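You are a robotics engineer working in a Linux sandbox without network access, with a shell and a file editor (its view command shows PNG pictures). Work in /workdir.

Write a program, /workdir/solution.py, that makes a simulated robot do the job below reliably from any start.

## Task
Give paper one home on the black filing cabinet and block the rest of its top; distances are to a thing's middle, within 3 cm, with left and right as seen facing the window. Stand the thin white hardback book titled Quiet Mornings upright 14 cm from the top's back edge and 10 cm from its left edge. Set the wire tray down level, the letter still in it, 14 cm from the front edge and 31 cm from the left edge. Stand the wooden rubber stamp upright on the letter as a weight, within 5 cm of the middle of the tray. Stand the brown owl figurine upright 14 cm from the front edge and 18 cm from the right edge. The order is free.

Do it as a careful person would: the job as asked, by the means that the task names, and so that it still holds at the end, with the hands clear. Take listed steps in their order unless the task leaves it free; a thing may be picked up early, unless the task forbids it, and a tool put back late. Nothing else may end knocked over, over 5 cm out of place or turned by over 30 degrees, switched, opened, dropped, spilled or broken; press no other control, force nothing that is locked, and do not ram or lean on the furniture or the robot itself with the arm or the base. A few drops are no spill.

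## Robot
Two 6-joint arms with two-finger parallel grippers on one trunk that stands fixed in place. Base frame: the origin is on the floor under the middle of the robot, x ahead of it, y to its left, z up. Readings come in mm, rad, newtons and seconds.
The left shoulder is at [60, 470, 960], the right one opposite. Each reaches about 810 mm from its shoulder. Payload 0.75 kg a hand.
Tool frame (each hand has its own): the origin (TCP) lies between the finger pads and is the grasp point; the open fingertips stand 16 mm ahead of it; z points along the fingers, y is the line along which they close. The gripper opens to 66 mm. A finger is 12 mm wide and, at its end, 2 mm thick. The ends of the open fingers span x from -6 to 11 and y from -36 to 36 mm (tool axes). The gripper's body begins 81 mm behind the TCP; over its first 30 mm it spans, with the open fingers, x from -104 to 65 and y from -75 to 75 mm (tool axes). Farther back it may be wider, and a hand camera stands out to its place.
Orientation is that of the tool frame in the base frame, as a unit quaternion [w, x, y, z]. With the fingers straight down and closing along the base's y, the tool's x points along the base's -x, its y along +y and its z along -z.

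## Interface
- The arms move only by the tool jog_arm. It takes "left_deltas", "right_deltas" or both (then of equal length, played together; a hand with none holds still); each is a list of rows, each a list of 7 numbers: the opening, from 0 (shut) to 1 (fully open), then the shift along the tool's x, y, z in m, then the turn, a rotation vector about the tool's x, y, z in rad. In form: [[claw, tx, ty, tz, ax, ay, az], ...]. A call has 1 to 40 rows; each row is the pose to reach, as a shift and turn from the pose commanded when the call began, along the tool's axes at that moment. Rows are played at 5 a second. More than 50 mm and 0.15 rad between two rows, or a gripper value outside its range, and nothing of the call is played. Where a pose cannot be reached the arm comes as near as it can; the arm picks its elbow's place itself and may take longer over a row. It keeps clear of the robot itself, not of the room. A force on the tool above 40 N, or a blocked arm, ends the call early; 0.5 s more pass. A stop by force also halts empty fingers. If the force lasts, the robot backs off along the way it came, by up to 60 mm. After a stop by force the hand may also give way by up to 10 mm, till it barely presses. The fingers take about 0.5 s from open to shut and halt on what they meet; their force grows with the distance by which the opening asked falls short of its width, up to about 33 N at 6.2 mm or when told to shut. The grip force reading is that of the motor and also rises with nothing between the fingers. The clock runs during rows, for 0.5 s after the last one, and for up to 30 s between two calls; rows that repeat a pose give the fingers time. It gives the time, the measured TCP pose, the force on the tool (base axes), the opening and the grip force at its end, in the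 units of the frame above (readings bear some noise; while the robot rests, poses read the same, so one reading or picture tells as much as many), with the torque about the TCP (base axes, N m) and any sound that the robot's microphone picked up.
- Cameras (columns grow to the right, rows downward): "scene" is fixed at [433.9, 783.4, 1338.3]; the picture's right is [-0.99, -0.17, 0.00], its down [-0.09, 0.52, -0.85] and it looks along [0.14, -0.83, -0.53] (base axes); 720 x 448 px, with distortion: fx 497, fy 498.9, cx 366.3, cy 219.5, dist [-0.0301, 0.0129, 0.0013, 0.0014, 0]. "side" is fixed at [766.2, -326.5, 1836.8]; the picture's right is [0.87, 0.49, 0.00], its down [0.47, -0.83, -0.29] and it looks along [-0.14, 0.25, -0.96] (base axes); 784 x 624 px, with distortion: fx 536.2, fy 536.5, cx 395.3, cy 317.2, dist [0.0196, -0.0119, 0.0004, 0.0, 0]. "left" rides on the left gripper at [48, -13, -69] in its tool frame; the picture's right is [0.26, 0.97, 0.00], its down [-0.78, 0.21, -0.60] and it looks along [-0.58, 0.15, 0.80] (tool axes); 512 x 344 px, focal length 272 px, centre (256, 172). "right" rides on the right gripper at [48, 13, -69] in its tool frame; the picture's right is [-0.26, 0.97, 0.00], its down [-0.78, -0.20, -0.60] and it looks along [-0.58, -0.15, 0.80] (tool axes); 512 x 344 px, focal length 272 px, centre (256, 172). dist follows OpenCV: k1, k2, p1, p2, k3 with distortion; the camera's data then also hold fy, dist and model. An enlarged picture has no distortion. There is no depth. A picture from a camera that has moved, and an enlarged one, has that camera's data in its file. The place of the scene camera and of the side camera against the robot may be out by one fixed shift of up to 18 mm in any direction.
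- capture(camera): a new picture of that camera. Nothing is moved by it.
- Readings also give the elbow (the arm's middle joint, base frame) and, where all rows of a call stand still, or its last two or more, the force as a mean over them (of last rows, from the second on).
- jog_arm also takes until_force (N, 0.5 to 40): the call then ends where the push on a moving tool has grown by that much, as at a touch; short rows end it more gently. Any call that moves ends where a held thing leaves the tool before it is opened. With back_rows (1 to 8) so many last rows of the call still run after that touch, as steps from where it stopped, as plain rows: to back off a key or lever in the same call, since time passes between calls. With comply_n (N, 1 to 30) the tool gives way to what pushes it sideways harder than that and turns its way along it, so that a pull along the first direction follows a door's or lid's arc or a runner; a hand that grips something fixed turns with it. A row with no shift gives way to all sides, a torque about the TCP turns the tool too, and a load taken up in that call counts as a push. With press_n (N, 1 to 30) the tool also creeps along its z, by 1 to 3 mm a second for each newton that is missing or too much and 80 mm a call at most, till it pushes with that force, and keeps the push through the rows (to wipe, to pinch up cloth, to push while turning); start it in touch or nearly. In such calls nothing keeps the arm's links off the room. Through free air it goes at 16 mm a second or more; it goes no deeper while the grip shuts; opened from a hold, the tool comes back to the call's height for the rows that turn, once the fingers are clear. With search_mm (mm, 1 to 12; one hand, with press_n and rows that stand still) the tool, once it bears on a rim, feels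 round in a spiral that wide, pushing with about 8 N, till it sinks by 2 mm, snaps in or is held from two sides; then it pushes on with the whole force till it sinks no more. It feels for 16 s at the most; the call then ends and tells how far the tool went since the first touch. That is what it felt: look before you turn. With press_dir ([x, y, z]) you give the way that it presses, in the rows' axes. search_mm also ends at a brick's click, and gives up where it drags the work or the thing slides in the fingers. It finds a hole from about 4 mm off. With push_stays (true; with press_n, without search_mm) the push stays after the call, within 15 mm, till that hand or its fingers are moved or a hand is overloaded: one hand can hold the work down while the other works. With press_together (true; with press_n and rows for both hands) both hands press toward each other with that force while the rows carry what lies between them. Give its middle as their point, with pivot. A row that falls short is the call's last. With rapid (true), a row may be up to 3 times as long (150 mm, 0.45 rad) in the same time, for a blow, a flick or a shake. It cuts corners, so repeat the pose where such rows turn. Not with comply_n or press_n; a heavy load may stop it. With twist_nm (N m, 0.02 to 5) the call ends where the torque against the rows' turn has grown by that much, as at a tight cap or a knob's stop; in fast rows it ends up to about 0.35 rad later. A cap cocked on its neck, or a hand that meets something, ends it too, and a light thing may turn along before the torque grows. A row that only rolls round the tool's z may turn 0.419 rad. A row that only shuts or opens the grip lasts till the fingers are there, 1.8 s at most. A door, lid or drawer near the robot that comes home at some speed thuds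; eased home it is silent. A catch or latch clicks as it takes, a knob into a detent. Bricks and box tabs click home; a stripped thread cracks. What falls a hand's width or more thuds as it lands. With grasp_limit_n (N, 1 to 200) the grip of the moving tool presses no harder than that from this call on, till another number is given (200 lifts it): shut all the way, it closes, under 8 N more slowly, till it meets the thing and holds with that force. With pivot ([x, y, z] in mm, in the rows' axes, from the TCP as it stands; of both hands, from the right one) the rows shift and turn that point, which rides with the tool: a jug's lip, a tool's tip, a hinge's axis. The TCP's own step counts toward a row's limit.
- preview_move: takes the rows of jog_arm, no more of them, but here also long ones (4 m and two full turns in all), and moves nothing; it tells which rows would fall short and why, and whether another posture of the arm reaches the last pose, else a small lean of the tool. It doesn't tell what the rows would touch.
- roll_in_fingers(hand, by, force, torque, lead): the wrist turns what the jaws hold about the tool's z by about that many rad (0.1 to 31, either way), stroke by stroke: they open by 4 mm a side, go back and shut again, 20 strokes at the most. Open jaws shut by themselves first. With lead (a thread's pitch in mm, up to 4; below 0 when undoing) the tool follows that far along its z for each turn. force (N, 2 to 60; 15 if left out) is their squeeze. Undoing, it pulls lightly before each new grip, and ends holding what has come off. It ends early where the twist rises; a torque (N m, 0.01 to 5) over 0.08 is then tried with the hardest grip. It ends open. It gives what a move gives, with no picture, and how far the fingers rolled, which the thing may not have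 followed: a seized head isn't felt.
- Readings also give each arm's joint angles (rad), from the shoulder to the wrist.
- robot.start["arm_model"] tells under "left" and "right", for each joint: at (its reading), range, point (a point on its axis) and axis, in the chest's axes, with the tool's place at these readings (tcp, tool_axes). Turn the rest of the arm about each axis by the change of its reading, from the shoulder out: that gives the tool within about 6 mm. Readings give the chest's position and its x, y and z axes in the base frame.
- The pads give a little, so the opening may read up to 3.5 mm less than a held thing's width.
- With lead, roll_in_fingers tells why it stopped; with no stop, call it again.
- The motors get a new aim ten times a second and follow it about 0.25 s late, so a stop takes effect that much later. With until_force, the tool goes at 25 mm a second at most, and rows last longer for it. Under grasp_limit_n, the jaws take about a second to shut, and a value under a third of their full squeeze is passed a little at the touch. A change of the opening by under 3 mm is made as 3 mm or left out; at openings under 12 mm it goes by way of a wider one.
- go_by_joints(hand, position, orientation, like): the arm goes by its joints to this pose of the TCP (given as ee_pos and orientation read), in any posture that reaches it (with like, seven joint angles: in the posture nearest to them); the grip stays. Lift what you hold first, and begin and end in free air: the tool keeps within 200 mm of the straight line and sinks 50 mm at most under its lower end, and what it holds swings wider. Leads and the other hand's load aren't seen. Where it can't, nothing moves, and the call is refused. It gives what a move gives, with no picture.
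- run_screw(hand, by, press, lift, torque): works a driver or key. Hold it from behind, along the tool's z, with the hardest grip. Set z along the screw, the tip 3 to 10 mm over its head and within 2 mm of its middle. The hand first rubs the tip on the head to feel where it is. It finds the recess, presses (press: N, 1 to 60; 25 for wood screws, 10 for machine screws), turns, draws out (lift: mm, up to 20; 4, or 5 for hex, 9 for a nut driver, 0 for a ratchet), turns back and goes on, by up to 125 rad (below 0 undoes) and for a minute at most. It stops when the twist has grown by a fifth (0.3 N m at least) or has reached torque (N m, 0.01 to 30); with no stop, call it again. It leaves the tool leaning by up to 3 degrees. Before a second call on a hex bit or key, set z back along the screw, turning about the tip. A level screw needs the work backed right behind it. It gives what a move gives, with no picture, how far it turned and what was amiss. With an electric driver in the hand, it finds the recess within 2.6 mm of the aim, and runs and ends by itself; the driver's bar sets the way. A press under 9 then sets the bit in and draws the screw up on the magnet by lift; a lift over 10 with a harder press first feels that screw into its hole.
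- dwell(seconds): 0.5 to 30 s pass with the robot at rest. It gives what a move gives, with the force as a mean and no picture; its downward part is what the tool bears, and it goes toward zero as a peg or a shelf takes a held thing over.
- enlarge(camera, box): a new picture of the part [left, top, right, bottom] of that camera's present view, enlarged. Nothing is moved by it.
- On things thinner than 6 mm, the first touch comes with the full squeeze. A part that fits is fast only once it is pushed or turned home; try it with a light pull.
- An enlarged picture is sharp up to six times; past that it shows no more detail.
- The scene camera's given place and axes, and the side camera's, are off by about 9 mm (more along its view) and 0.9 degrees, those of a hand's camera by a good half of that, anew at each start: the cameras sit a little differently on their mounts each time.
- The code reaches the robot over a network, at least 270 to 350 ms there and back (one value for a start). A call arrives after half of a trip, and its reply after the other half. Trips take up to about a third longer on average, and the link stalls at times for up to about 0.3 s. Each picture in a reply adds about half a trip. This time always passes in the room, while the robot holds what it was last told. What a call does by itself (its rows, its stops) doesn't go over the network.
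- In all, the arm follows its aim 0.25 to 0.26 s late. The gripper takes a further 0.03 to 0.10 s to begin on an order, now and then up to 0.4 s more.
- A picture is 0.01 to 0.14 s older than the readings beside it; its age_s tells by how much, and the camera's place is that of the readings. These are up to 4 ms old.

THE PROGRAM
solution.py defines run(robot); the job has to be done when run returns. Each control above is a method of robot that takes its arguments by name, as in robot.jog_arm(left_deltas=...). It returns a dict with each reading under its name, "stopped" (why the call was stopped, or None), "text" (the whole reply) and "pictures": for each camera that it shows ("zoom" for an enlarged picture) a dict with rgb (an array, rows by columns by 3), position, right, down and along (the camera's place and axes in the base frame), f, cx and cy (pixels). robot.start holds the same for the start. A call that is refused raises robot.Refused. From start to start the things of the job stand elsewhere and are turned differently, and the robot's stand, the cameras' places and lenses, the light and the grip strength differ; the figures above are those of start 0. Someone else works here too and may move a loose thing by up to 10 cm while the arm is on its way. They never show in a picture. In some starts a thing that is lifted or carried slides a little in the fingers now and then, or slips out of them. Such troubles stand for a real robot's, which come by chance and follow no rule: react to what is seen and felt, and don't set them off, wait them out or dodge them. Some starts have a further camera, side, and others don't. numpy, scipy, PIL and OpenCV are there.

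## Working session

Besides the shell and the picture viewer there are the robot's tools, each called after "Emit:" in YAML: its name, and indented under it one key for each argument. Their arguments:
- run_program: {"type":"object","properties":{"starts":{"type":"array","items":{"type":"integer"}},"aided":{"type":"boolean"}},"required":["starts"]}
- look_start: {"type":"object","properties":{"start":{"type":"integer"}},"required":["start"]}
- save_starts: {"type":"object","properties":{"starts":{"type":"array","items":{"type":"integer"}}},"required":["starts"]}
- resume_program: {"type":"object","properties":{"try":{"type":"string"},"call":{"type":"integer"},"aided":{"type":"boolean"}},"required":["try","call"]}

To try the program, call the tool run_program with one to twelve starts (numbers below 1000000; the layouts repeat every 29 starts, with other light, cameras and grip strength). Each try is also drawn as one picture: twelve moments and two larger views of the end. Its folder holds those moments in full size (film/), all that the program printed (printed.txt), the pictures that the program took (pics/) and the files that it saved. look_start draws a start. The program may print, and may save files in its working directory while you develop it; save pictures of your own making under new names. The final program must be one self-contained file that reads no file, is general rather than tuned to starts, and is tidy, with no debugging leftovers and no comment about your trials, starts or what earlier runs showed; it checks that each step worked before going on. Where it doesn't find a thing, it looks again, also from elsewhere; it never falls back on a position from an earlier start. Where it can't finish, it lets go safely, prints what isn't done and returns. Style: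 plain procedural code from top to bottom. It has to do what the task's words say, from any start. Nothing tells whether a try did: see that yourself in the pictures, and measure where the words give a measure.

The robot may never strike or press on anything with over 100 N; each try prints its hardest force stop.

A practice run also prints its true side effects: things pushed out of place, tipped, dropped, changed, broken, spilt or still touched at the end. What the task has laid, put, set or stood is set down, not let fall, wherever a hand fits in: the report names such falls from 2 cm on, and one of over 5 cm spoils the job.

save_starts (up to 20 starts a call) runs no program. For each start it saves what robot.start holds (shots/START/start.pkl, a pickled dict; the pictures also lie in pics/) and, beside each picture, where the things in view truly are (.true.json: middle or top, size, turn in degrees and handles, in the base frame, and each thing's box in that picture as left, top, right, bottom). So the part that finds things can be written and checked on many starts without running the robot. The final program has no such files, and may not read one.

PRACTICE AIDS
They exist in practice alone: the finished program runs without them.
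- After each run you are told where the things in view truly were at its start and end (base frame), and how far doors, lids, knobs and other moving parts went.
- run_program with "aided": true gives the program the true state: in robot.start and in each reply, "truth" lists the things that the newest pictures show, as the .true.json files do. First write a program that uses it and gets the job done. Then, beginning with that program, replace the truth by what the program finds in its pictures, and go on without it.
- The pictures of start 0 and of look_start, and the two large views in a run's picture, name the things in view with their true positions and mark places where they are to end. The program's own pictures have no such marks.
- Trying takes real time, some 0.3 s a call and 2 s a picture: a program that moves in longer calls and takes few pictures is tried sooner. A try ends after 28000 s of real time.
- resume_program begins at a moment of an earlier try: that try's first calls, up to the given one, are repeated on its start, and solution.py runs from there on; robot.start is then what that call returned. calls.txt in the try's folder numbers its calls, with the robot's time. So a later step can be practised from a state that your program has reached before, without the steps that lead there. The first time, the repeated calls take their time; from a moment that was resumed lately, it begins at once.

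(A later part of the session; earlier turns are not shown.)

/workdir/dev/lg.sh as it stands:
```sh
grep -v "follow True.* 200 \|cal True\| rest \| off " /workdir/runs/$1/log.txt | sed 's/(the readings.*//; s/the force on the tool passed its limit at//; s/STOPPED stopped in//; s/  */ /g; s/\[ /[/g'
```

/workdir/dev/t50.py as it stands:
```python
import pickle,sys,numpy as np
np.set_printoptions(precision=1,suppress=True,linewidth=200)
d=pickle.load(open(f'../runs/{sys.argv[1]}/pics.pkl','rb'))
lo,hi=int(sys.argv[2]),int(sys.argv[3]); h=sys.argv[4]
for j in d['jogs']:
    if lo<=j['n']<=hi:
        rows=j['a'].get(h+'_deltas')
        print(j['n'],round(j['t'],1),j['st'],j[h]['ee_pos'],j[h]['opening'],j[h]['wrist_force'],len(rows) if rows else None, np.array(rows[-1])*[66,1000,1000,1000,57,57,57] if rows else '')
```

Emit:
run_program:
  starts: [0,103,104,105,106,107,108,109,110,111,112,114]
  aided: true

```text
start 0: the program ran to its end; ended at 668 s after 271 calls; force stops 1, the hardest at 40 N; side effects: none; picture: runs/025_start0/film.png
truly, at the start (base frame, mm): hardback book middle [733.0, 129.0, 903.0], turned -90.0 degrees; filing cabinet top top [640.0, -45.0, 780.0], turned -90.0 degrees; wire letter tray middle [530.0, -272.0, 818.0], turned -89.0 degrees; rubber stamp middle [505.0, 204.0, 819.0], turned -36.0 degrees; wire letter tray top [530.0, -271.0, 784.0], turned -89.0 degrees; owl figurine middle [720.0, -368.0, 831.0], turned -86.0 degrees; letter middle [527.0, -271.0, 784.0], its own corners [[421.0, -413.0, 784.0], [637.0, -409.0, 784.0], [632.0, -130.0, 785.0], [417.0, -134.0, 784.0]], 100% lying open
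truly, at the end (base frame, mm): hardback book middle [756.0, 245.0, 903.0], turned -68.0 degrees; filing cabinet top top [640.0, -45.0, 780.0], turned -90.0 degrees; wire letter tray middle [527.0, 42.0, 818.0], turned -90.0 degrees; rubber stamp middle [535.0, 37.0, 823.0], turned -30.0 degrees; wire letter tray top [527.0, 42.0, 784.0], turned -90.0 degrees; owl figurine middle [522.0, -258.0, 831.0], turned -95.0 degrees
truly, parts that move: sixth blind slat turns from 0 (shut) to 85 (open) degrees: 0 at the start, 0 to 0 on the way, 0 at the end; fifth blind slat turns from 0 (shut) to 85 (open) degrees: 0 at the start, 0 to 0 on the way, 0 at the end; seventh blind slat turns from 0 (shut) to 85 (open) degrees: 0 at the start, 0 to 0 on the way, 0 at the end; fourth blind slat turns from 0 (shut) to 85 (open) degrees: 0 at the start, 0 to 0 on the way, 0 at the end; eighth blind slat turns from 0 (shut) to 85 (open) degrees: 0 at the start, 0 to 0 on the way, 0 at the end; upper file drawer slides from 0 (shut) to 360 (open) mm: 0 at the start, 0 to 0 on the way, 0 at the end; third blind slat turns from 0 (shut) to 85 (open) degrees: 0 at the start, 0 to 0 on the way, 0 at the end; second blind slat turns from 0 (shut) to 85 (open) degrees: 0 at the start, 0 to 0 on the way, 0 at the end
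The book: it slid too far in the fingers.
All is in place.

start 103: the program ran to its end; ended at 514 s after 212 calls; force stops 1, the hardest at 40 N; side effects: none; picture: runs/025_start103/film.png
truly, at the start (base frame, mm): hardback book middle [683.0, 129.0, 903.0], turned -90.0 degrees; filing cabinet top top [590.0, -45.0, 780.0], turned -90.0 degrees; wire letter tray middle [448.0, -301.0, 818.0], turned -89.0 degrees; rubber stamp middle [365.0, 279.0, 819.0], turned 95.0 degrees; wire letter tray top [448.0, -300.0, 784.0], turned -89.0 degrees; owl figurine middle [801.0, -284.0, 831.0], turned 143.0 degrees; mouse wheel middle [400.0, 662.0, 803.0], turned to 0.0 degrees (shut 0.0, open 360.0); computer mouse middle [377.0, 669.0, 796.0], turned -106.0 degrees; mouse mat middle [343.0, 692.0, 784.0], turned -90.0 degrees; memory stick middle [251.0, 777.0, 782.0], turned -86.0 degrees; drinking glass middle [546.0, 746.0, 840.0], turned -90.0 degrees; pad plus key middle [363.0, 880.0, 795.0], slid to -0.0 (shut 0.0, open 1.0); pad minus key middle [384.0, 880.0, 795.0], slid to -0.0 (shut 0.0, open 1.0); letter middle [445.0, -300.0, 784.0], its own corners [[339.0, -441.0, 784.0], [555.0, -438.0, 784.0], [550.0, -159.0, 785.0], [335.0, -163.0, 784.0]], 100% lying open; pad star key middle [405.0, 881.0, 795.0], slid to -0.0 (shut 0.0, open 1.0); pad equals key middle [362.0, 899.0, 795.0], slid to -0.0 (shut 0.0, open 1.0)
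truly, at the end (base frame, mm): hardback book middle [704.0, 247.0, 903.0], turned -68.0 degrees; filing cabinet top top [590.0, -45.0, 780.0], turned -90.0 degrees; wire letter tray middle [483.0, 40.0, 818.0], turned -90.0 degrees; rubber stamp middle [477.0, 42.0, 823.0], turned 108.0 degrees; wire letter tray top [483.0, 40.0, 784.0], turned -90.0 degrees; owl figurine middle [475.0, -259.0, 831.0], turned 133.0 degrees
truly, parts that move: mouse wheel turns from 0 (shut) to 360 (open) degrees: 0 at the start, 0 to 0 on the way, 0 at the end; pad plus key slides from 0 (shut) to 1 (open) mm: -0 at the start, -0 to -0 on the way, -0 at the end; pad minus key slides from 0 (shut) to 1 (open) mm: -0 at the start, -0 to -0 on the way, -0 at the end; pad star key slides from 0 (shut) to 1 (open) mm: -0 at the start, -0 to -0 on the way, -0 at the end; pad equals key slides from 0 (shut) to 1 (open) mm: -0 at the start, -0 to -0 on the way, -0 at the end; pad three key slides from 0 (shut) to 1 (open) mm: -0 at the start, -0 to -0 on the way, -0 at the end; seventh blind slat turns from 0 (shut) to 85 (open) degrees: 0 at the start, 0 to 0 on the way, 0 at the end; eighth blind slat turns from 0 (shut) to 85 (open) degrees: 0 at the start, 0 to 0 on the way, 0 at the end
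All is in place.

start 104: the program ran to its end; ended at 456 s after 201 calls; force stops 0; side effects: none; picture: runs/025_start104/film.png
truly, at the start (base frame, mm): hardback book middle [733.0, 179.0, 903.0], turned -90.0 degrees; filing cabinet top top [640.0, 5.0, 780.0], turned -90.0 degrees; wire letter tray middle [520.0, -167.0, 818.0], turned -89.0 degrees; rubber stamp middle [487.0, 348.0, 819.0], turned -106.0 degrees; wire letter tray top [520.0, -166.0, 784.0], turned -89.0 degrees; owl figurine middle [714.0, -278.0, 831.0], turned -140.0 degrees; letter middle [517.0, -166.0, 784.0], its own corners [[411.0, -307.0, 784.0], [627.0, -304.0, 784.0], [623.0, -25.0, 785.0], [407.0, -28.0, 784.0]], 100% lying open
truly, at the end (base frame, mm): hardback book middle [754.0, 297.0, 903.0], turned -72.0 degrees; filing cabinet top top [640.0, 5.0, 780.0], turned -90.0 degrees; wire letter tray middle [531.0, 94.0, 818.0], turned -91.0 degrees; rubber stamp middle [525.0, 93.0, 823.0], turned -104.0 degrees; wire letter tray top [530.0, 95.0, 784.0], turned -91.0 degrees; owl figurine middle [526.0, -206.0, 831.0], turned -151.0 degrees
truly, parts that move: sixth blind slat turns from 0 (shut) to 85 (open) degrees: 0 at the start, 0 to 0 on the way, 0 at the end; fifth blind slat turns from 0 (shut) to 85 (open) degrees: 0 at the start, 0 to 0 on the way, 0 at the end; seventh blind slat turns from 0 (shut) to 85 (open) degrees: 0 at the start, 0 to 0 on the way, 0 at the end; third blind slat turns from 0 (shut) to 85 (open) degrees: 0 at the start, 0 to 0 on the way, 0 at the end; fourth blind slat turns from 0 (shut) to 85 (open) degrees: 0 at the start, 0 to 0 on the way, 0 at the end; second blind slat turns from 0 (shut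) to 85 (open) degrees: 0 at the start, 0 to 0 on the way, 0 at the end; first blind slat turns from 0 (shut) to 85 (open) degrees: 0 at the start, 0 to 0 on the way, 0 at the end; upper file drawer slides from 0 (shut) to 360 (open) mm: 0 at the start, 0 to 0 on the way, 0 at the end
All is in place.

start 105: the program ran to its end; ended at 570 s after 244 calls; force stops 0; side effects: none; picture: runs/025_start105/film.png
truly, at the start (base frame, mm): hardback book middle [683.0, 179.0, 903.0], turned -90.0 degrees; filing cabinet top top [590.0, 5.0, 780.0], turned -90.0 degrees; wire letter tray middle [425.0, -235.0, 818.0], turned -89.0 degrees; rubber stamp middle [595.0, 360.0, 819.0], turned -100.0 degrees; wire letter tray top [425.0, -234.0, 784.0], turned -89.0 degrees; owl figurine middle [692.0, -330.0, 831.0], turned -166.0 degrees; letter middle [422.0, -234.0, 784.0], its own corners [[316.0, -375.0, 784.0], [532.0, -372.0, 784.0], [528.0, -93.0, 785.0], [312.0, -96.0, 784.0]], 100% lying open
truly, at the end (base frame, mm): hardback book middle [706.0, 298.0, 903.0], turned -71.0 degrees; filing cabinet top top [590.0, 5.0, 780.0], turned -90.0 degrees; wire letter tray middle [481.0, 90.0, 818.0], turned -90.0 degrees; rubber stamp middle [479.0, 91.0, 823.0], turned -107.0 degrees; wire letter tray top [480.0, 91.0, 784.0], turned -90.0 degrees; owl figurine middle [475.0, -206.0, 831.0], turned -167.0 degrees
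truly, parts that move: seventh blind slat turns from 0 (shut) to 85 (open) degrees: 0 at the start, 0 to 0 on the way, 0 at the end; eighth blind slat turns from 0 (shut) to 85 (open) degrees: 0 at the start, 0 to 0 on the way, 0 at the end; sixth blind slat turns from 0 (shut) to 85 (open) degrees: 0 at the start, 0 to 0 on the way, 0 at the end; ninth blind slat turns from 0 (shut) to 85 (open) degrees: 0 at the start, 0 to 0 on the way, 0 at the end; fifth blind slat turns from 0 (shut) to 85 (open) degrees: 0 at the start, 0 to 0 on the way, 0 at the end; fourth blind slat turns from 0 (shut) to 85 (open) degrees: 0 at the start, 0 to 0 on the way, 0 at the end; third blind slat turns from 0 (shut) to 85 (open) degrees: 0 at the start, 0 to 0 on the way, 0 at the end; second blind slat turns from 0 (shut) to 85 (open) degrees: 0 at the start, 0 to 0 on the way, 0 at the end
All is in place.

start 106: the program ran to its end; ended at 246 s after 99 calls; force stops 1, the hardest at 40 N; side effects: wire tray tipped; tray letter on the floor; tray letter was pushed out of place; wire tray is still touched; picture: runs/025_start106/film.png
truly, at the start (base frame, mm): hardback book middle [683.0, 129.0, 903.0], turned -90.0 degrees; filing cabinet top top [590.0, -45.0, 780.0], turned -90.0 degrees; wire letter tray middle [485.0, -222.0, 818.0], turned -89.0 degrees; rubber stamp middle [383.0, 329.0, 819.0], turned -160.0 degrees; wire letter tray top [485.0, -221.0, 784.0], turned -89.0 degrees; owl figurine middle [764.0, -391.0, 831.0], turned 135.0 degrees; drinking glass middle [546.0, 746.0, 840.0], turned -90.0 degrees; mouse wheel middle [400.0, 662.0, 803.0], turned to 0.0 degrees (shut 0.0, open 360.0); computer mouse middle [377.0,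 669.0, 796.0], turned -106.0 degrees; pad slash key middle [427.0, 882.0, 795.0], slid to -0.0 (shut 0.0, open 1.0); pad star key middle [405.0, 881.0, 795.0], slid to -0.0 (shut 0.0, open 1.0); pad minus key middle [384.0, 880.0, 795.0], slid to -0.0 (shut 0.0, open 1.0); pad plus key middle [363.0, 880.0, 795.0], slid to -0.0 (shut 0.0, open 1.0); power key middle [448.0, 893.0, 795.0], slid to -0.0 (shut 0.0, open 1.0); pad nine key middle [426.0, 902.0, 795.0], slid to -0.0 (shut 0.0, open 1.0); pad six key middle [405.0, 901.0, 795.0], slid to -0.0 (shut 0.0, open 1.0)
truly, at the end (base frame, mm): hardback book middle [705.0, 250.0, 903.0], turned -68.0 degrees; filing cabinet top top [590.0, -45.0, 780.0], turned -90.0 degrees; wire letter tray middle [578.0, 97.0, 992.0], turned -72.0 degrees; rubber stamp middle [383.0, 329.0, 819.0], turned -160.0 degrees; wire letter tray top [610.0, 109.0, 991.0], turned -72.0 degrees; owl figurine middle [764.0, -391.0, 831.0], turned 135.0 degrees; granite wedge middle [749.0, -70.0, 794.0], turned 0.0 degrees
truly, parts that move: mouse wheel turns from 0 (shut) to 360 (open) degrees: 0 at the start, 0 to 0 on the way, 0 at the end; pad slash key slides from 0 (shut) to 1 (open) mm: -0 at the start, -0 to -0 on the way, -0 at the end; pad star key slides from 0 (shut) to 1 (open) mm: -0 at the start, -0 to -0 on the way, -0 at the end; pad minus key slides from 0 (shut) to 1 (open) mm: -0 at the start, -0 to -0 on the way, -0 at the end; pad plus key slides from 0 (shut) to 1 (open) mm: -0 at the start, -0 to -0 on the way, -0 at the end; power key slides from 0 (shut) to 1 (open) mm: -0 at the start, -0 to -0 on the way, -0 at the end; pad nine key slides from 0 (shut) to 1 (open) mm: -0 at the start, -0 to -0 on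 the way, -0 at the end; pad six key slides from 0 (shut) to 1 (open) mm: -0 at the start, -0 to -0 on the way, -0 at the end
The tray: a resting arm was stopped.
Stopped: an arm was stopped in row 13 (left hand): the arm w
Not done, or not seen in place: letter, book, tray, stamp, o

start 107: the program ran to its end; ended at 573 s after 242 calls; force stops 0; side effects: none; picture: runs/025_start107/film.png
truly, at the start (base frame, mm): hardback book middle [683.0, 179.0, 903.0], turned -90.0 degrees; filing cabinet top top [590.0, 5.0, 780.0], turned -90.0 degrees; wire letter tray middle [447.0, -59.0, 818.0], turned -89.0 degrees; rubber stamp middle [419.0, 239.0, 819.0], turned 165.0 degrees; wire letter tray top [447.0, -58.0, 784.0], turned -89.0 degrees; owl figurine middle [663.0, -191.0, 831.0], turned 168.0 degrees; mouse wheel middle [400.0, 712.0, 803.0], turned to 0.0 degrees (shut 0.0, open 360.0); computer mouse middle [377.0, 719.0, 796.0], turned -106.0 degrees; mouse mat middle [343.0, 742.0, 784.0], turned -90.0 degrees; memory stick middle [251.0, 827.0, 782.0], turned -86.0 degrees; letter middle [444.0, -58.0, 784.0], its own corners [[338.0, -199.0, 784.0], [554.0, -196.0, 784.0], [550.0, 83.0, 785.0], [334.0, 79.0, 784.0]], 100% lying open; pad plus key middle [363.0, 930.0, 795.0], slid to -0.0 (shut 0.0, open 1.0); drinking glass middle [546.0, 796.0, 840.0], turned -90.0 degrees; pad equals key middle [362.0, 949.0, 795.0], slid to -0.0 (shut 0.0, open 1.0); pad period key middle [361.0, 968.0, 795.0], slid to -0.0 (shut 0.0, open 1.0); pad two key middle [382.0, 969.0, 795.0], slid to -0.0 (shut 0.0, open 1.0)
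truly, at the end (base frame, mm): hardback book middle [708.0, 297.0, 903.0], turned -71.0 degrees; filing cabinet top top [590.0, 5.0, 780.0], turned -90.0 degrees; wire letter tray middle [479.0, 90.0, 818.0], turned -90.0 degrees; rubber stamp middle [476.0, 90.0, 823.0], turned 160.0 degrees; wire letter tray top [478.0, 91.0, 784.0], turned -90.0 degrees; owl figurine middle [476.0, -205.0, 831.0], turned 168.0 degrees
truly, parts that move: mouse wheel turns from 0 (shut) to 360 (open) degrees: 0 at the start, 0 to 0 on the way, 0 at the end; pad plus key slides from 0 (shut) to 1 (open) mm: -0 at the start, -0 to -0 on the way, -0 at the end; pad equals key slides from 0 (shut) to 1 (open) mm: -0 at the start, -0 to -0 on the way, -0 at the end; pad period key slides from 0 (shut) to 1 (open) mm: -0 at the start, -0 to -0 on the way, -0 at the end; pad two key slides from 0 (shut) to 1 (open) mm: -0 at the start, -0 to -0 on the way, -0 at the end; seventh blind slat turns from 0 (shut) to 85 (open) degrees: 0 at the start, 0 to 0 on the way, 0 at the end; eighth blind slat turns from 0 (shut) to 85 (open) degrees: 0 at the start, 0 to 0 on the way, 0 at the end; sixth blind slat turns from 0 (shut) to 85 (open) degrees: 0 at the start, 0 to 0 on the way, 0 at the end
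The owl: it was not where it had been seen.
All is in place.

start 108: the program ran to its end; ended at 548 s after 229 calls; force stops 0; side effects: none; picture: runs/025_start108/film.png
truly, at the start (base frame, mm): hardback book middle [683.0, 179.0, 903.0], turned -90.0 degrees; filing cabinet top top [590.0, 5.0, 780.0], turned -90.0 degrees; wire letter tray middle [475.0, -103.0, 818.0], turned -89.0 degrees; rubber stamp middle [385.0, 314.0, 819.0], turned -140.0 degrees; wire letter tray top [475.0, -102.0, 784.0], turned -89.0 degrees; owl figurine middle [678.0, -312.0, 831.0], turned -93.0 degrees; letter middle [472.0, -102.0, 784.0], its own corners [[366.0, -243.0, 784.0], [582.0, -240.0, 784.0], [578.0, 39.0, 785.0], [362.0, 35.0, 784.0]], 100% lying open
truly, at the end (base frame, mm): hardback book middle [710.0, 297.0, 903.0], turned -71.0 degrees; filing cabinet top top [590.0, 5.0, 780.0], turned -90.0 degrees; wire letter tray middle [478.0, 90.0, 818.0], turned -90.0 degrees; rubber stamp middle [474.0, 91.0, 823.0], turned -122.0 degrees; wire letter tray top [478.0, 91.0, 784.0], turned -90.0 degrees; owl figurine middle [475.0, -207.0, 831.0], turned -97.0 degrees
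truly, parts that move: seventh blind slat turns from 0 (shut) to 85 (open) degrees: 0 at the start, 0 to 0 on the way, 0 at the end; eighth blind slat turns from 0 (shut) to 85 (open) degrees: 0 at the start, 0 to 0 on the way, 0 at the end; sixth blind slat turns from 0 (shut) to 85 (open) degrees: 0 at the start, 0 to 0 on the way, 0 at the end; ninth blind slat turns from 0 (shut) to 85 (open) degrees: 0 at the start, 0 to 0 on the way, 0 at the end; fifth blind slat turns from 0 (shut) to 85 (open) degrees: 0 at the start, 0 to 0 on the way, 0 at the end; fourth blind slat turns from 0 (shut) to 85 (open) degrees: 0 at the start, 0 to 0 on the way, 0 at the end; third blind slat turns from 0 (shut) to 85 (open) degrees: 0 at the start, 0 to 0 on the way, 0 at the end; tenth blind slat turns from 0 (shut) to 85 (open) degrees: 0 at the start, 0 to 0 on the way, 0 at the end
All is in place.

start 109: the program ran to its end; ended at 467 s after 198 calls; force stops 0; side effects: none; picture: runs/025_start109/film.png
truly, at the start (base frame, mm): hardback book middle [683.0, 179.0, 903.0], turned -90.0 degrees; filing cabinet top top [590.0, 5.0, 780.0], turned -90.0 degrees; wire letter tray middle [440.0, -192.0, 818.0], turned -89.0 degrees; rubber stamp middle [432.0, 387.0, 819.0], turned -178.0 degrees; wire letter tray top [440.0, -191.0, 784.0], turned -89.0 degrees; owl figurine middle [763.0, -300.0, 831.0], turned -38.0 degrees; letter middle [437.0, -191.0, 784.0], its own corners [[331.0, -332.0, 784.0], [547.0, -329.0, 784.0], [543.0, -50.0, 785.0], [327.0, -53.0, 784.0]], 100% lying open; mouse wheel middle [400.0, 712.0, 803.0], turned to 0.0 degrees (shut 0.0, open 360.0); computer mouse middle [377.0, 719.0, 796.0], turned -106.0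 degrees; mouse mat middle [343.0, 742.0, 784.0], turned -90.0 degrees; drinking glass middle [546.0, 796.0, 840.0], turned -90.0 degrees; pad plus key middle [362.0, 930.0, 795.0], slid to -0.0 (shut 0.0, open 1.0); pad minus key middle [384.0, 931.0, 795.0], slid to -0.0 (shut 0.0, open 1.0); pad star key middle [405.0, 932.0, 795.0], slid to -0.0 (shut 0.0, open 1.0); pad equals key middle [362.0, 949.0, 795.0], slid to -0.0 (shut 0.0, open 1.0); pad slash key middle [427.0, 932.0, 795.0], slid to -0.0 (shut 0.0, open 1.0)
truly, at the end (base frame, mm): hardback book middle [707.0, 299.0, 903.0], turned -70.0 degrees; filing cabinet top top [590.0, 5.0, 780.0], turned -90.0 degrees; wire letter tray middle [484.0, 89.0, 818.0], turned -90.0 degrees; rubber stamp middle [486.0, 93.0, 823.0], turned 173.0 degrees; wire letter tray top [483.0, 90.0, 784.0], turned -90.0 degrees; owl figurine middle [477.0, -206.0, 831.0], turned -42.0 degrees
truly, parts that move: mouse wheel turns from 0 (shut) to 360 (open) degrees: 0 at the start, 0 to 0 on the way, 0 at the end; pad plus key slides from 0 (shut) to 1 (open) mm: -0 at the start, -0 to -0 on the way, -0 at the end; pad minus key slides from 0 (shut) to 1 (open) mm: -0 at the start, -0 to -0 on the way, -0 at the end; pad star key slides from 0 (shut) to 1 (open) mm: -0 at the start, -0 to -0 on the way, -0 at the end; pad equals key slides from 0 (shut) to 1 (open) mm: -0 at the start, -0 to -0 on the way, -0 at the end; pad slash key slides from 0 (shut) to 1 (open) mm: -0 at the start, -0 to -0 on the way, -0 at the end; seventh blind slat turns from 0 (shut) to 85 (open) degrees: 0 at the start, 0 to 0 on the way, 0 at the end; eighth blind slat turns from 0 (shut) to 85 (open) degrees: 0 at the start, 0 to 0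 on the way, 0 at the end
All is in place.

start 110: the program ran to its end; ended at 470 s after 195 calls; force stops 0; side effects: none; picture: runs/025_start110/film.png
truly, at the start (base frame, mm): hardback book middle [683.0, 179.0, 903.0], turned -90.0 degrees; filing cabinet top top [590.0, 5.0, 780.0], turned -90.0 degrees; wire letter tray middle [451.0, -265.0, 818.0], turned -89.0 degrees; rubber stamp middle [373.0, 366.0, 819.0], turned 25.0 degrees; wire letter tray top [451.0, -264.0, 784.0], turned -89.0 degrees; owl figurine middle [647.0, -235.0, 831.0], turned -100.0 degrees; letter middle [448.0, -264.0, 784.0], its own corners [[342.0, -405.0, 784.0], [558.0, -402.0, 784.0], [553.0, -123.0, 785.0], [338.0, -127.0, 784.0]], 100% lying open; mouse wheel middle [400.0, 712.0, 803.0], turned to 0.0 degrees (shut 0.0, open 360.0); computer mouse middle [377.0, 719.0, 796.0], turned -106.0 degrees; mouse mat middle [343.0, 742.0, 784.0], turned -90.0 degrees; memory stick middle [251.0, 827.0, 782.0], turned -86.0 degrees; drinking glass middle [546.0, 796.0, 840.0], turned -90.0 degrees; pad plus key middle [363.0, 930.0, 795.0], slid to -0.0 (shut 0.0, open 1.0); pad minus key middle [384.0, 930.0, 795.0], slid to -0.0 (shut 0.0, open 1.0); pad star key middle [405.0, 931.0, 795.0], slid to -0.0 (shut 0.0, open 1.0); pad equals key middle [362.0, 949.0, 795.0], slid to -0.0 (shut 0.0, open 1.0)
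truly, at the end (base frame, mm): hardback book middle [708.0, 297.0, 903.0], turned -70.0 degrees; filing cabinet top top [590.0, 5.0, 780.0], turned -90.0 degrees; wire letter tray middle [476.0, 89.0, 818.0], turned -91.0 degrees; rubber stamp middle [480.0, 89.0, 823.0], turned 45.0 degrees; wire letter tray top [476.0, 89.0, 784.0], turned -91.0 degrees; owl figurine middle [477.0, -213.0, 831.0], turned -89.0 degrees
truly, parts that move: mouse wheel turns from 0 (shut) to 360 (open) degrees: 0 at the start, 0 to 0 on the way, 0 at the end; pad plus key slides from 0 (shut) to 1 (open) mm: -0 at the start, -0 to -0 on the way, -0 at the end; pad minus key slides from 0 (shut) to 1 (open) mm: -0 at the start, -0 to -0 on the way, -0 at the end; pad star key slides from 0 (shut) to 1 (open) mm: -0 at the start, -0 to -0 on the way, -0 at the end; pad equals key slides from 0 (shut) to 1 (open) mm: -0 at the start, -0 to -0 on the way, -0 at the end; seventh blind slat turns from 0 (shut) to 85 (open) degrees: 0 at the start, 0 to 0 on the way, 0 at the end; eighth blind slat turns from 0 (shut) to 85 (open) degrees: 0 at the start, 0 to 0 on the way, 0 at the end; sixth blind slat turns from 0 (shut) to 85 (open) degrees: 0 at the start, 0 to 0 on the way, 0 at the end
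All is in place.

start 111: the program ran to its end; ended at 557 s after 234 calls; force stops 0; side effects: none; picture: runs/025_start111/film.png
truly, at the start (base frame, mm): hardback book middle [683.0, 129.0, 903.0], turned -90.0 degrees; filing cabinet top top [590.0, -45.0, 780.0], turned -90.0 degrees; wire letter tray middle [441.0, -314.0, 818.0], turned -89.0 degrees; rubber stamp middle [547.0, 265.0, 819.0], turned -133.0 degrees; wire letter tray top [441.0, -313.0, 784.0], turned -89.0 degrees; owl figurine middle [741.0, -280.0, 831.0], turned 97.0 degrees; mouse wheel middle [400.0, 662.0, 803.0], turned to 0.0 degrees (shut 0.0, open 360.0); computer mouse middle [377.0, 669.0, 796.0], turned -106.0 degrees; mouse mat middle [343.0, 692.0, 784.0], turned -90.0 degrees; stylus middle [238.0, 699.0, 781.0], turned -90.0 degrees; small eraser middle [224.0, 690.0, 780.0], turned -88.0 degrees; memory stick middle [251.0, 777.0, 782.0], turned -86.0 degrees; drinking glass middle [546.0, 746.0, 840.0], turned -90.0 degrees; pad plus key middle [362.0, 880.0, 795.0], slid to -0.0 (shut 0.0, open 1.0); letter middle [438.0, -313.0, 784.0], its own corners [[332.0, -454.0, 784.0], [548.0, -451.0, 784.0], [544.0, -172.0, 785.0], [328.0, -175.0, 784.0]], 100% lying open; pad minus key middle [384.0, 881.0, 795.0], slid to -0.0 (shut 0.0, open 1.0)
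truly, at the end (base frame, mm): hardback book middle [712.0, 247.0, 903.0], turned -70.0 degrees; filing cabinet top top [590.0, -45.0, 780.0], turned -90.0 degrees; wire letter tray middle [483.0, 39.0, 818.0], turned -90.0 degrees; rubber stamp middle [484.0, 38.0, 823.0], turned -131.0 degrees; wire letter tray top [482.0, 39.0, 784.0], turned -90.0 degrees; owl figurine middle [472.0, -258.0, 831.0], turned 109.0 degrees
truly, parts that move: mouse wheel turns from 0 (shut) to 360 (open) degrees: 0 at the start, 0 to 0 on the way, 0 at the end; pad plus key slides from 0 (shut) to 1 (open) mm: -0 at the start, -0 to -0 on the way, -0 at the end; pad minus key slides from 0 (shut) to 1 (open) mm: -0 at the start, -0 to -0 on the way, -0 at the end; pad star key slides from 0 (shut) to 1 (open) mm: -0 at the start, -0 to -0 on the way, -0 at the end; seventh blind slat turns from 0 (shut) to 85 (open) degrees: 0 at the start, 0 to 0 on the way, 0 at the end; eighth blind slat turns from 0 (shut) to 85 (open) degrees: 0 at the start, 0 to 0 on the way, 0 at the end; sixth blind slat turns from 0 (shut) to 85 (open) degrees: 0 at the start, 0 to 0 on the way, 0 at the end; ninth blind slat turns from 0 (shut) to 85 (open) degrees: 0 at the start, 0 to 0 on the way, 0 at the end
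All is in place.

start 112: the program ran to its end; ended at 536 s after 232 calls; force stops 0; side effects: none; picture: runs/025_start112/film.png
truly, at the start (base frame, mm): hardback book middle [733.0, 129.0, 903.0], turned -90.0 degrees; filing cabinet top top [640.0, -45.0, 780.0], turned -90.0 degrees; wire letter tray middle [494.0, -136.0, 818.0], turned -89.0 degrees; rubber stamp middle [591.0, 219.0, 819.0], turned 95.0 degrees; wire letter tray top [494.0, -135.0, 784.0], turned -89.0 degrees; owl figurine middle [735.0, -365.0, 831.0], turned 0.0 degrees; letter middle [491.0, -135.0, 784.0], its own corners [[385.0, -276.0, 784.0], [601.0, -273.0, 784.0], [597.0, 6.0, 785.0], [381.0, 3.0, 784.0]], 100% lying open
truly, at the end (base frame, mm): hardback book middle [756.0, 244.0, 903.0], turned -72.0 degrees; filing cabinet top top [640.0, -45.0, 780.0], turned -90.0 degrees; wire letter tray middle [530.0, 42.0, 818.0], turned -90.0 degrees; rubber stamp middle [524.0, 42.0, 823.0], turned 97.0 degrees; wire letter tray top [529.0, 43.0, 784.0], turned -90.0 degrees; owl figurine middle [524.0, -257.0, 831.0], turned -7.0 degrees
truly, parts that move: sixth blind slat turns from 0 (shut) to 85 (open) degrees: 0 at the start, 0 to 0 on the way, 0 at the end; fifth blind slat turns from 0 (shut) to 85 (open) degrees: 0 at the start, 0 to 0 on the way, 0 at the end; seventh blind slat turns from 0 (shut) to 85 (open) degrees: 0 at the start, 0 to 0 on the way, 0 at the end; fourth blind slat turns from 0 (shut) to 85 (open) degrees: 0 at the start, 0 to 0 on the way, 0 at the end; eighth blind slat turns from 0 (shut) to 85 (open) degrees: 0 at the start, 0 to 0 on the way, 0 at the end; third blind slat turns from 0 (shut) to 85 (open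) degrees: 0 at the start, 0 to 0 on the way, 0 at the end; upper file drawer slides from 0 (shut) to 360 (open) mm: 0 at the start, 0 to 0 on the way, 0 at the end; first blind slat turns from 0 (shut) to 85 (open) degrees: 0 at the start, 0 to 0 on the way, 0 at the end
All is in place.

start 114: the program ran to its end; ended at 542 s after 234 calls; force stops 1, the hardest at 40 N; side effects: none; picture: runs/025_start114/film.png
truly, at the start (base frame, mm): hardback book middle [683.0, 179.0, 903.0], turned -90.0 degrees; filing cabinet top top [590.0, 5.0, 780.0], turned -90.0 degrees; wire letter tray middle [457.0, -191.0, 818.0], turned -89.0 degrees; rubber stamp middle [453.0, 309.0, 819.0], turned 39.0 degrees; wire letter tray top [457.0, -190.0, 784.0], turned -89.0 degrees; owl figurine middle [748.0, -196.0, 831.0], turned -157.0 degrees; mouse wheel middle [400.0, 712.0, 803.0], turned to 0.0 degrees (shut 0.0, open 360.0); computer mouse middle [377.0, 719.0, 796.0], turned -106.0 degrees; mouse mat middle [343.0, 742.0, 784.0], turned -90.0 degrees; stylus middle [238.0, 749.0, 781.0], turned -90.0 degrees; letter middle [454.0, -190.0, 784.0], its own corners [[348.0, -331.0, 784.0], [564.0, -328.0, 784.0], [560.0, -49.0, 785.0], [344.0, -52.0, 784.0]], 100% lying open; small eraser middle [224.0, 740.0, 780.0], turned -88.0 degrees; memory stick middle [251.0, 827.0, 782.0], turned -86.0 degrees; drinking glass middle [546.0, 796.0, 840.0], turned -90.0 degrees; pad plus key middle [362.0, 930.0, 795.0], slid to -0.0 (shut 0.0, open 1.0); pad minus key middle [384.0, 931.0, 795.0], slid to -0.0 (shut 0.0, open 1.0)
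truly, at the end (base frame, mm): hardback book middle [706.0, 299.0, 903.0], turned -70.0 degrees; filing cabinet top top [590.0, 5.0, 780.0], turned -90.0 degrees; wire letter tray middle [483.0, 88.0, 818.0], turned -90.0 degrees; rubber stamp middle [479.0, 88.0, 823.0], turned 48.0 degrees; wire letter tray top [482.0, 89.0, 784.0], turned -90.0 degrees; owl figurine middle [481.0, -207.0, 831.0], turned -146.0 degrees
truly, parts that move: mouse wheel turns from 0 (shut) to 360 (open) degrees: 0 at the start, 0 to 0 on the way, 0 at the end; pad plus key slides from 0 (shut) to 1 (open) mm: -0 at the start, -0 to -0 on the way, -0 at the end; pad minus key slides from 0 (shut) to 1 (open) mm: -0 at the start, -0 to -0 on the way, -0 at the end; seventh blind slat turns from 0 (shut) to 85 (open) degrees: 0 at the start, 0 to 0 on the way, 0 at the end; eighth blind slat turns from 0 (shut) to 85 (open) degrees: 0 at the start, 0 to 0 on the way, 0 at the end; sixth blind slat turns from 0 (shut) to 85 (open) degrees: 0 at the start, 0 to 0 on the way, 0 at the end; ninth blind slat turns from 0 (shut) to 85 (open) degrees: 0 at the start, 0 to 0 on the way, 0 at the end; fifth blind slat turns from 0 (shut) to 85 (open) degrees: 0 at the start, 0 to 0 on the way, 0 at the end
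All is in place.
```

```bash
cd /workdir/dev; python sm.py '025_*' | cut -c1-200; sh lg.sh 025_start106 | awk '/plan tray/{f=1} f{print}' | cut -c1-230; python t50.py 025_start106 76 99 left;  python t50.py 025_start106 76 99 right
```

```text
025_start0      err  5  3  9  4 let [-3  0] bookslide 22 | follow 85 92 98 91 97 close 89 73 59 73 | 155:stop
025_start103    err  3  8  6  1 let [-3  3] bookslide 15 | follow 95 92 98 86 99 close 89 77 85 61 | 181:stop
025_start104    err  3  7  6  4 let [-4  3] bookslide 4 | follow 93 89 98 97 96 close 85 79 71 70 |
025_start105    err  2  6  2  4 let [-3  1] bookslide 1 | follow 89 91 100 99 96 close 90 86 78 90 |
025_start106    err  0  2 302 317 let [-3 -9] bookslide 6 | follow 95 93 100 100 99 close 83 75 -- -- | 96:LEFT 97:stop 99:stop
025_start107    err  4  4  3  5 let [-6  0] bookslide 5 | follow 88 87 100 91 96 close 87 80 83 68 | 192:close-owl
025_start108    err  6  3  4  3 let [-5  3] bookslide 3 | follow 88 88 99 97 96 close 87 82 57 92 |
025_start109    err  2  9  4  4 let [-6  2] bookslide 3 | follow 94 92 99 97 96 close 85 85 92 87 |
025_start110    err  4  1  4  4 let [1 9] bookslide 5 | follow 91 91 97 96 97 close 82 77 91 76 |
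025_start111    err  8  8  1  4 let [-5 -4] bookslide 3 | follow 92 93 98 93 94 close 88 71 78 57 |
025_start112    err  6  5  6  3 let [-5  0] bookslide 4 | follow 90 92 99 96 95 close 87 78 78 84 |
025_start114    err  1  8  4  7 let [-4  3] bookslide 6 | follow 87 89 99 89 91 close 87 89 77 83 | 204:stop
[67 171s] plan tray [483.8 40.6 780. ] {'left': [0.4, -0.43, -0.81], 'right': [0.0, 0.0, -1.0]}
[71 186s] close True tray [493. -224. 780.] 1.2 tilt 0.0 0.81 1160 [2. 2. 8.5] [-0.8 -2.7 2.5] @71 [485 -222 818] yaw -89.0 z [779 858] tilt 0
[72 189s] glide [0.5 -1.4 0. ] [0.2 -0.2 -1.2]
[73 193s] glide [0.1 1.3 0. ] [0.4 1.3 2.1]
[75 193s] close True tray [493.7 -223. 780. ] 1.1 tilt 0.0 0.75 1151 [1.5 1.4 3.4] [-3.8 -1.6 1.7] @75 [485 -222 818] yaw -89.0 z [779 858] tilt 0
[76 196s] glide [-0.1 -0.8 -0.9] [-0.8 -0.2 -1.3]
[79 202s] shut tray l [498.8 -52.7 854.8] gap 0.0 F [12 -13 -1] r [498.1 -394.2 852. ] gap 0.3 F [3 0 -2] @79 [486 -222 819] yaw -89.0 z [779 858] tilt 0
[80 204s] glide [-1.5 -0.1 1.8] [-1.3 0.8 -1.3]
[81 204s] way tray l [496.4 -52.4 872.2] gap 0.0 F [2 -3 -9] r [496.6 -393.4 865.8] gap 1.6 F [0 0 -11] @81 [484 -220 832] yaw -89.0 z [788 875] tilt 1
[82 210s] glide [-0.8 0. -1.4] [1.1 0.2 0.6]
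[83 210s] way tray l [495.3 13.8 868.5] gap 0.0 F [13 -15 -7] r [495.8 -328.2 867.6] gap 1.6 F [-16 -5 -1] @83 [484 -156 831] yaw -89.0 z [790 873] tilt 1
[84 214s] glide [0.5 -0.6 2.1] [-0.4 -0.5 -1. ]
[85 214s] way tray l [494.6 79.1 871.5] gap 0.0 F [16 -16 -6] r [491. -263. 865.9] gap 1.3 F [-16 -7 -1] @85 [478 -90 831] yaw -89.0 z [783 878] tilt 3
[86 220s] glide [0.9 0.6 1.4] [1. 0. -0.7]
[87 220s] way tray l [493.2 146.4 870.3] gap 0.0 F [14 -13 -5] r [489.3 -196.6 866.2] gap 1.3 F [-17 -11 -1] @87 [476 -24 830] yaw -89.0 z [780 880] tilt 4
[88 225s] glide [0.2 1.3 0.5] [2. -0.2 0.1]
[89 225s] way tray l [490.5 213.1 868.7] gap 0.0 F [17 -11 -6] r [487. -130.9 866.9] gap 1.3 F [-19 -15 -1] @89 [473 41 830] yaw -89.0 z [779 880] tilt 5
[90 227s] glide [1.8 0.6 1. ] [0.9 0.3 2. ]
[91 229s] glide [-0.3 0.2 -0.3] [-2.2 0.6 -1.2]
[92 231s] glide [0.3 -0.1 3.9] [0.7 0.2 4.9]
[93 233s] glide [0.5 -0.1 3.1] [0.4 -0.1 4.4]
[94 236s] glide [0.1 -0. -0.9]
[95 236s] down tray l [493. 213.7 845.5] gap 0.0 F [3 0 12] r [486.9 -129.8 852.6] gap 0.3 F [1 1 14] @95 [476 42 818] yaw -90.0 z [779 858] tilt 0
[96 237s] row 1 (left hand): the held thing left the tool; the commanded pose is now the measured one
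[96 237s] PRINT The tray: a resting arm was stopped.
[97 241s] row 13 (right hand): 40 N 
[99 246s] row 13 (left hand): the arm was blocked; the commanded pose is now the measured one
[99 246s] PRINT Stopped: an arm was stopped in row 13 (left hand): the arm was blocked; the commanded pose is now the measured one.
[99 246s] PRINT Not done, or not seen in place: letter, book, tray, stamp, owl
76 196.4 None [490.9, -49.8, 848.6] 65.8 [-17.4, 20.7, 0.9] 6 [66.  -1.8  0.1  6.3  0.1 -0.1 -0.1]
77 198.0 None [491.6, -51.3, 849.6] 65.8 [5.4, -8.5, -0.6] 4 [66.  -3.3 -7.9 -9.9  0.9 -0.6  0.1]
78 200.3 None [491.4, -50.4, 849.4] 0.0 [3.6, -5.4, 0.4] 6 [0. 0. 0. 0. 0. 0. 0.]
79 201.9 None [492.2, -50.8, 849.7] 0.0 [12.3, -13.7, -1.4] 4 [ 0.  -2.1 -3.2 -2.9  0.4 -0.3 -0. ]
80 204.4 None [489.5, -49.9, 866.2] 0.0 [2.1, -3.0, -9.6] 8 [  0.  -12.2 -19.1 -27.    1.2  -0.5  -0.1]
82 209.5 None [488.7, 16.0, 863.8] 0.0 [13.2, -15.5, -7.0] 18 [  0.  -11.1  66.3 -24.1  -8.2   6.1   1.8]
84 214.5 None [488.0, 81.7, 865.7] 0.0 [16.4, -16.6, -6.1] 18 [  0.   -8.6  61.7 -22.5  -7.    5.2   1.4]
86 219.6 None [486.6, 148.8, 864.2] 0.0 [14.4, -13.8, -5.6] 18 [  0.   -4.3  66.3 -13.3  -7.9   5.3   1.8]
88 224.6 None [484.3, 215.0, 862.7] 0.0 [17.0, -11.5, -6.2] 18 [ 0.  -0.4 65.4 -5.4 -7.3  5.9  1.7]
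90 227.2 None [486.2, 215.8, 858.1] 0.0 [2.7, -2.2, 5.8] 6 [ 0.   2.7  1.6 26.9 -1.1  1.8  0. ]
91 229.3 None [485.3, 216.4, 851.4] 0.0 [1.5, -0.3, 8.5] 6 [ 0.   0.  -0.2  6.   0.   0.   0. ]
92 231.3 None [486.0, 216.1, 849.9] 0.0 [-2.7, 2.3, 12.1] 6 [ 0.   0.  -0.2  6.   0.   0.   0. ]
93 233.4 None [486.9, 216.1, 846.6] 0.0 [2.0, -0.3, 13.2] 6 [ 0.   0.  -0.2  6.   0.   0.   0. ]
94 235.5 None [487.5, 216.1, 840.4] 0.0 [3.6, -0.3, 12.1] 6 [ 0.   0.1 -0.1  6.   0.   0.   0. ]
96 237.4 stopped in row 1 (left hand): the held thing left the tool; the commanded pose is now the measured one [484.7, 215.7, 831.7] 0.0 [8.3, -5.3, 1.5] 4 [  0.   -1.8  -3.  -10.1   0.7  -0.9  -0. ]
97 241.0 stopped in row 13 (right hand): the force on the tool passed its limit at 40 N (the readings are from after the stop); the commanded pose is now the measured one [495.2, 203.1, 1090.7] 7.0 [-2.4, 1.6, -0.2] 39 [   0.   -56.4   75.6 -394.3   81.8   11.7 -153.3]
98 242.6 None [495.4, 203.5, 1088.6] 7.0 [-6.2, 2.5, -2.2] 4 [ 0.  0.  0.  0. -0. -0.  0.]
99 246.2 stopped in row 13 (left hand): the arm was blocked; the commanded pose is now the measured one [504.4, 204.7, 1119.0] 3.4 [-6.6, 5.2, -1.1] 34 [   0.   -79.7   89.2 -136.7  -39.6   17.4  159.5]
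76 196.4 None [487.8, -395.8, 854.0] 66.0 [18.8, 2.3, -3.5] 6 [ 66.    0.1   1.3 -14.7  -0.3  -2.2   0.4]
77 198.0 None [488.7, -396.1, 853.8] 66.0 [6.7, -0.1, -2.5] 4 [66.   0.  -0.4  6.4  0.3  0.8 -0.2]
78 200.3 None [488.4, -395.6, 853.7] 0.3 [12.5, 2.1, 1.8] 6 [0. 0. 0. 0. 0. 0. 0.]
79 201.9 None [488.5, -395.9, 853.7] 0.3 [3.0, 0.1, -2.6] 4 [ 0.  -0.7  0.2 -1.8 -0.  -0.3 -0. ]
80 204.4 None [487.3, -395.1, 868.3] 1.6 [-0.8, 0.5, -11.9] 8 [  0.   -1.6   1.3 -25.4  -0.2  -1.2  -0.1]
82 209.5 None [486.9, -331.9, 869.5] 1.6 [-16.6, -5.7, -1.8] 18 [ 0.   2.7 63.2 18.7  1.3  0.3  0.4]
84 214.5 None [482.4, -268.7, 867.4] 1.3 [-16.0, -7.4, -1.4] 18 [ 0.   4.1 63.7  2.2  0.6 -1.   0.6]
86 219.6 None [480.8, -203.8, 867.0] 1.3 [-17.7, -11.3, -1.9] 18 [ 0.   1.6 64.9 -0.4  0.1 -1.5  0.5]
88 224.6 None [479.5, -139.3, 867.7] 1.3 [-19.8, -15.1, -1.1] 18 [ 0.   3.4 64.5 -0.5  0.2 -1.6  0.3]
90 227.2 None [480.4, -138.5, 864.1] 1.3 [3.0, 1.7, 5.7] 6 [ 0.   1.1 -0.6  8.2  0.1  0.1  0. ]
91 229.3 None [478.5, -138.3, 857.4] 1.3 [-0.4, 0.5, 5.9] 6 [ 0.   1.8 -1.2  7.8  0.2  0.3  0. ]
92 231.3 None [479.0, -138.3, 855.0] 0.8 [8.6, 7.2, 13.2] 6 [ 0.   0.3  0.   6.   0.  -0.   0. ]
93 233.4 None [479.4, -138.4, 853.4] 0.3 [2.3, 2.5, 13.7] 6 [ 0.   0.3  0.   6.   0.  -0.   0. ]
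94 235.5 None [479.5, -138.5, 853.1] 0.3 [1.6, 1.4, 14.0] None 
96 237.4 stopped in row 1 (left hand): the held thing left the tool; the commanded pose is now the measured one [479.3, -138.4, 852.9] 0.3 [-0.3, -1.1, -0.7] 4 [  0.   -3.4   0.8 -11.2  -0.9  -0.8   0.2]
97 241.0 stopped in row 13 (right hand): the force on the tool passed its limit at 40 N (the readings are from after the stop); the commanded pose is now the measured one [477.9, -144.1, 1117.0] 6.5 [-2.9, -1.3, 1.4] 39 [   0.   -81.7 -156.1 -360.8  -76.7   10.6  157.7]
98 242.6 None [477.7, -143.8, 1116.5] 6.5 [-3.1, -1.3, -0.3] 4 [ 0.  0. -0.  0.  0.  0.  0.]
99 246.2 stopped in row 13 (left hand): the arm was blocked; the commanded pose is now the measured one [490.4, -154.7, 1127.1] 0.0 [-13.9, -11.3, -10.7] 34 [   0.   -46.5 -151.8 -121.    35.2   22.6 -156.1]
```

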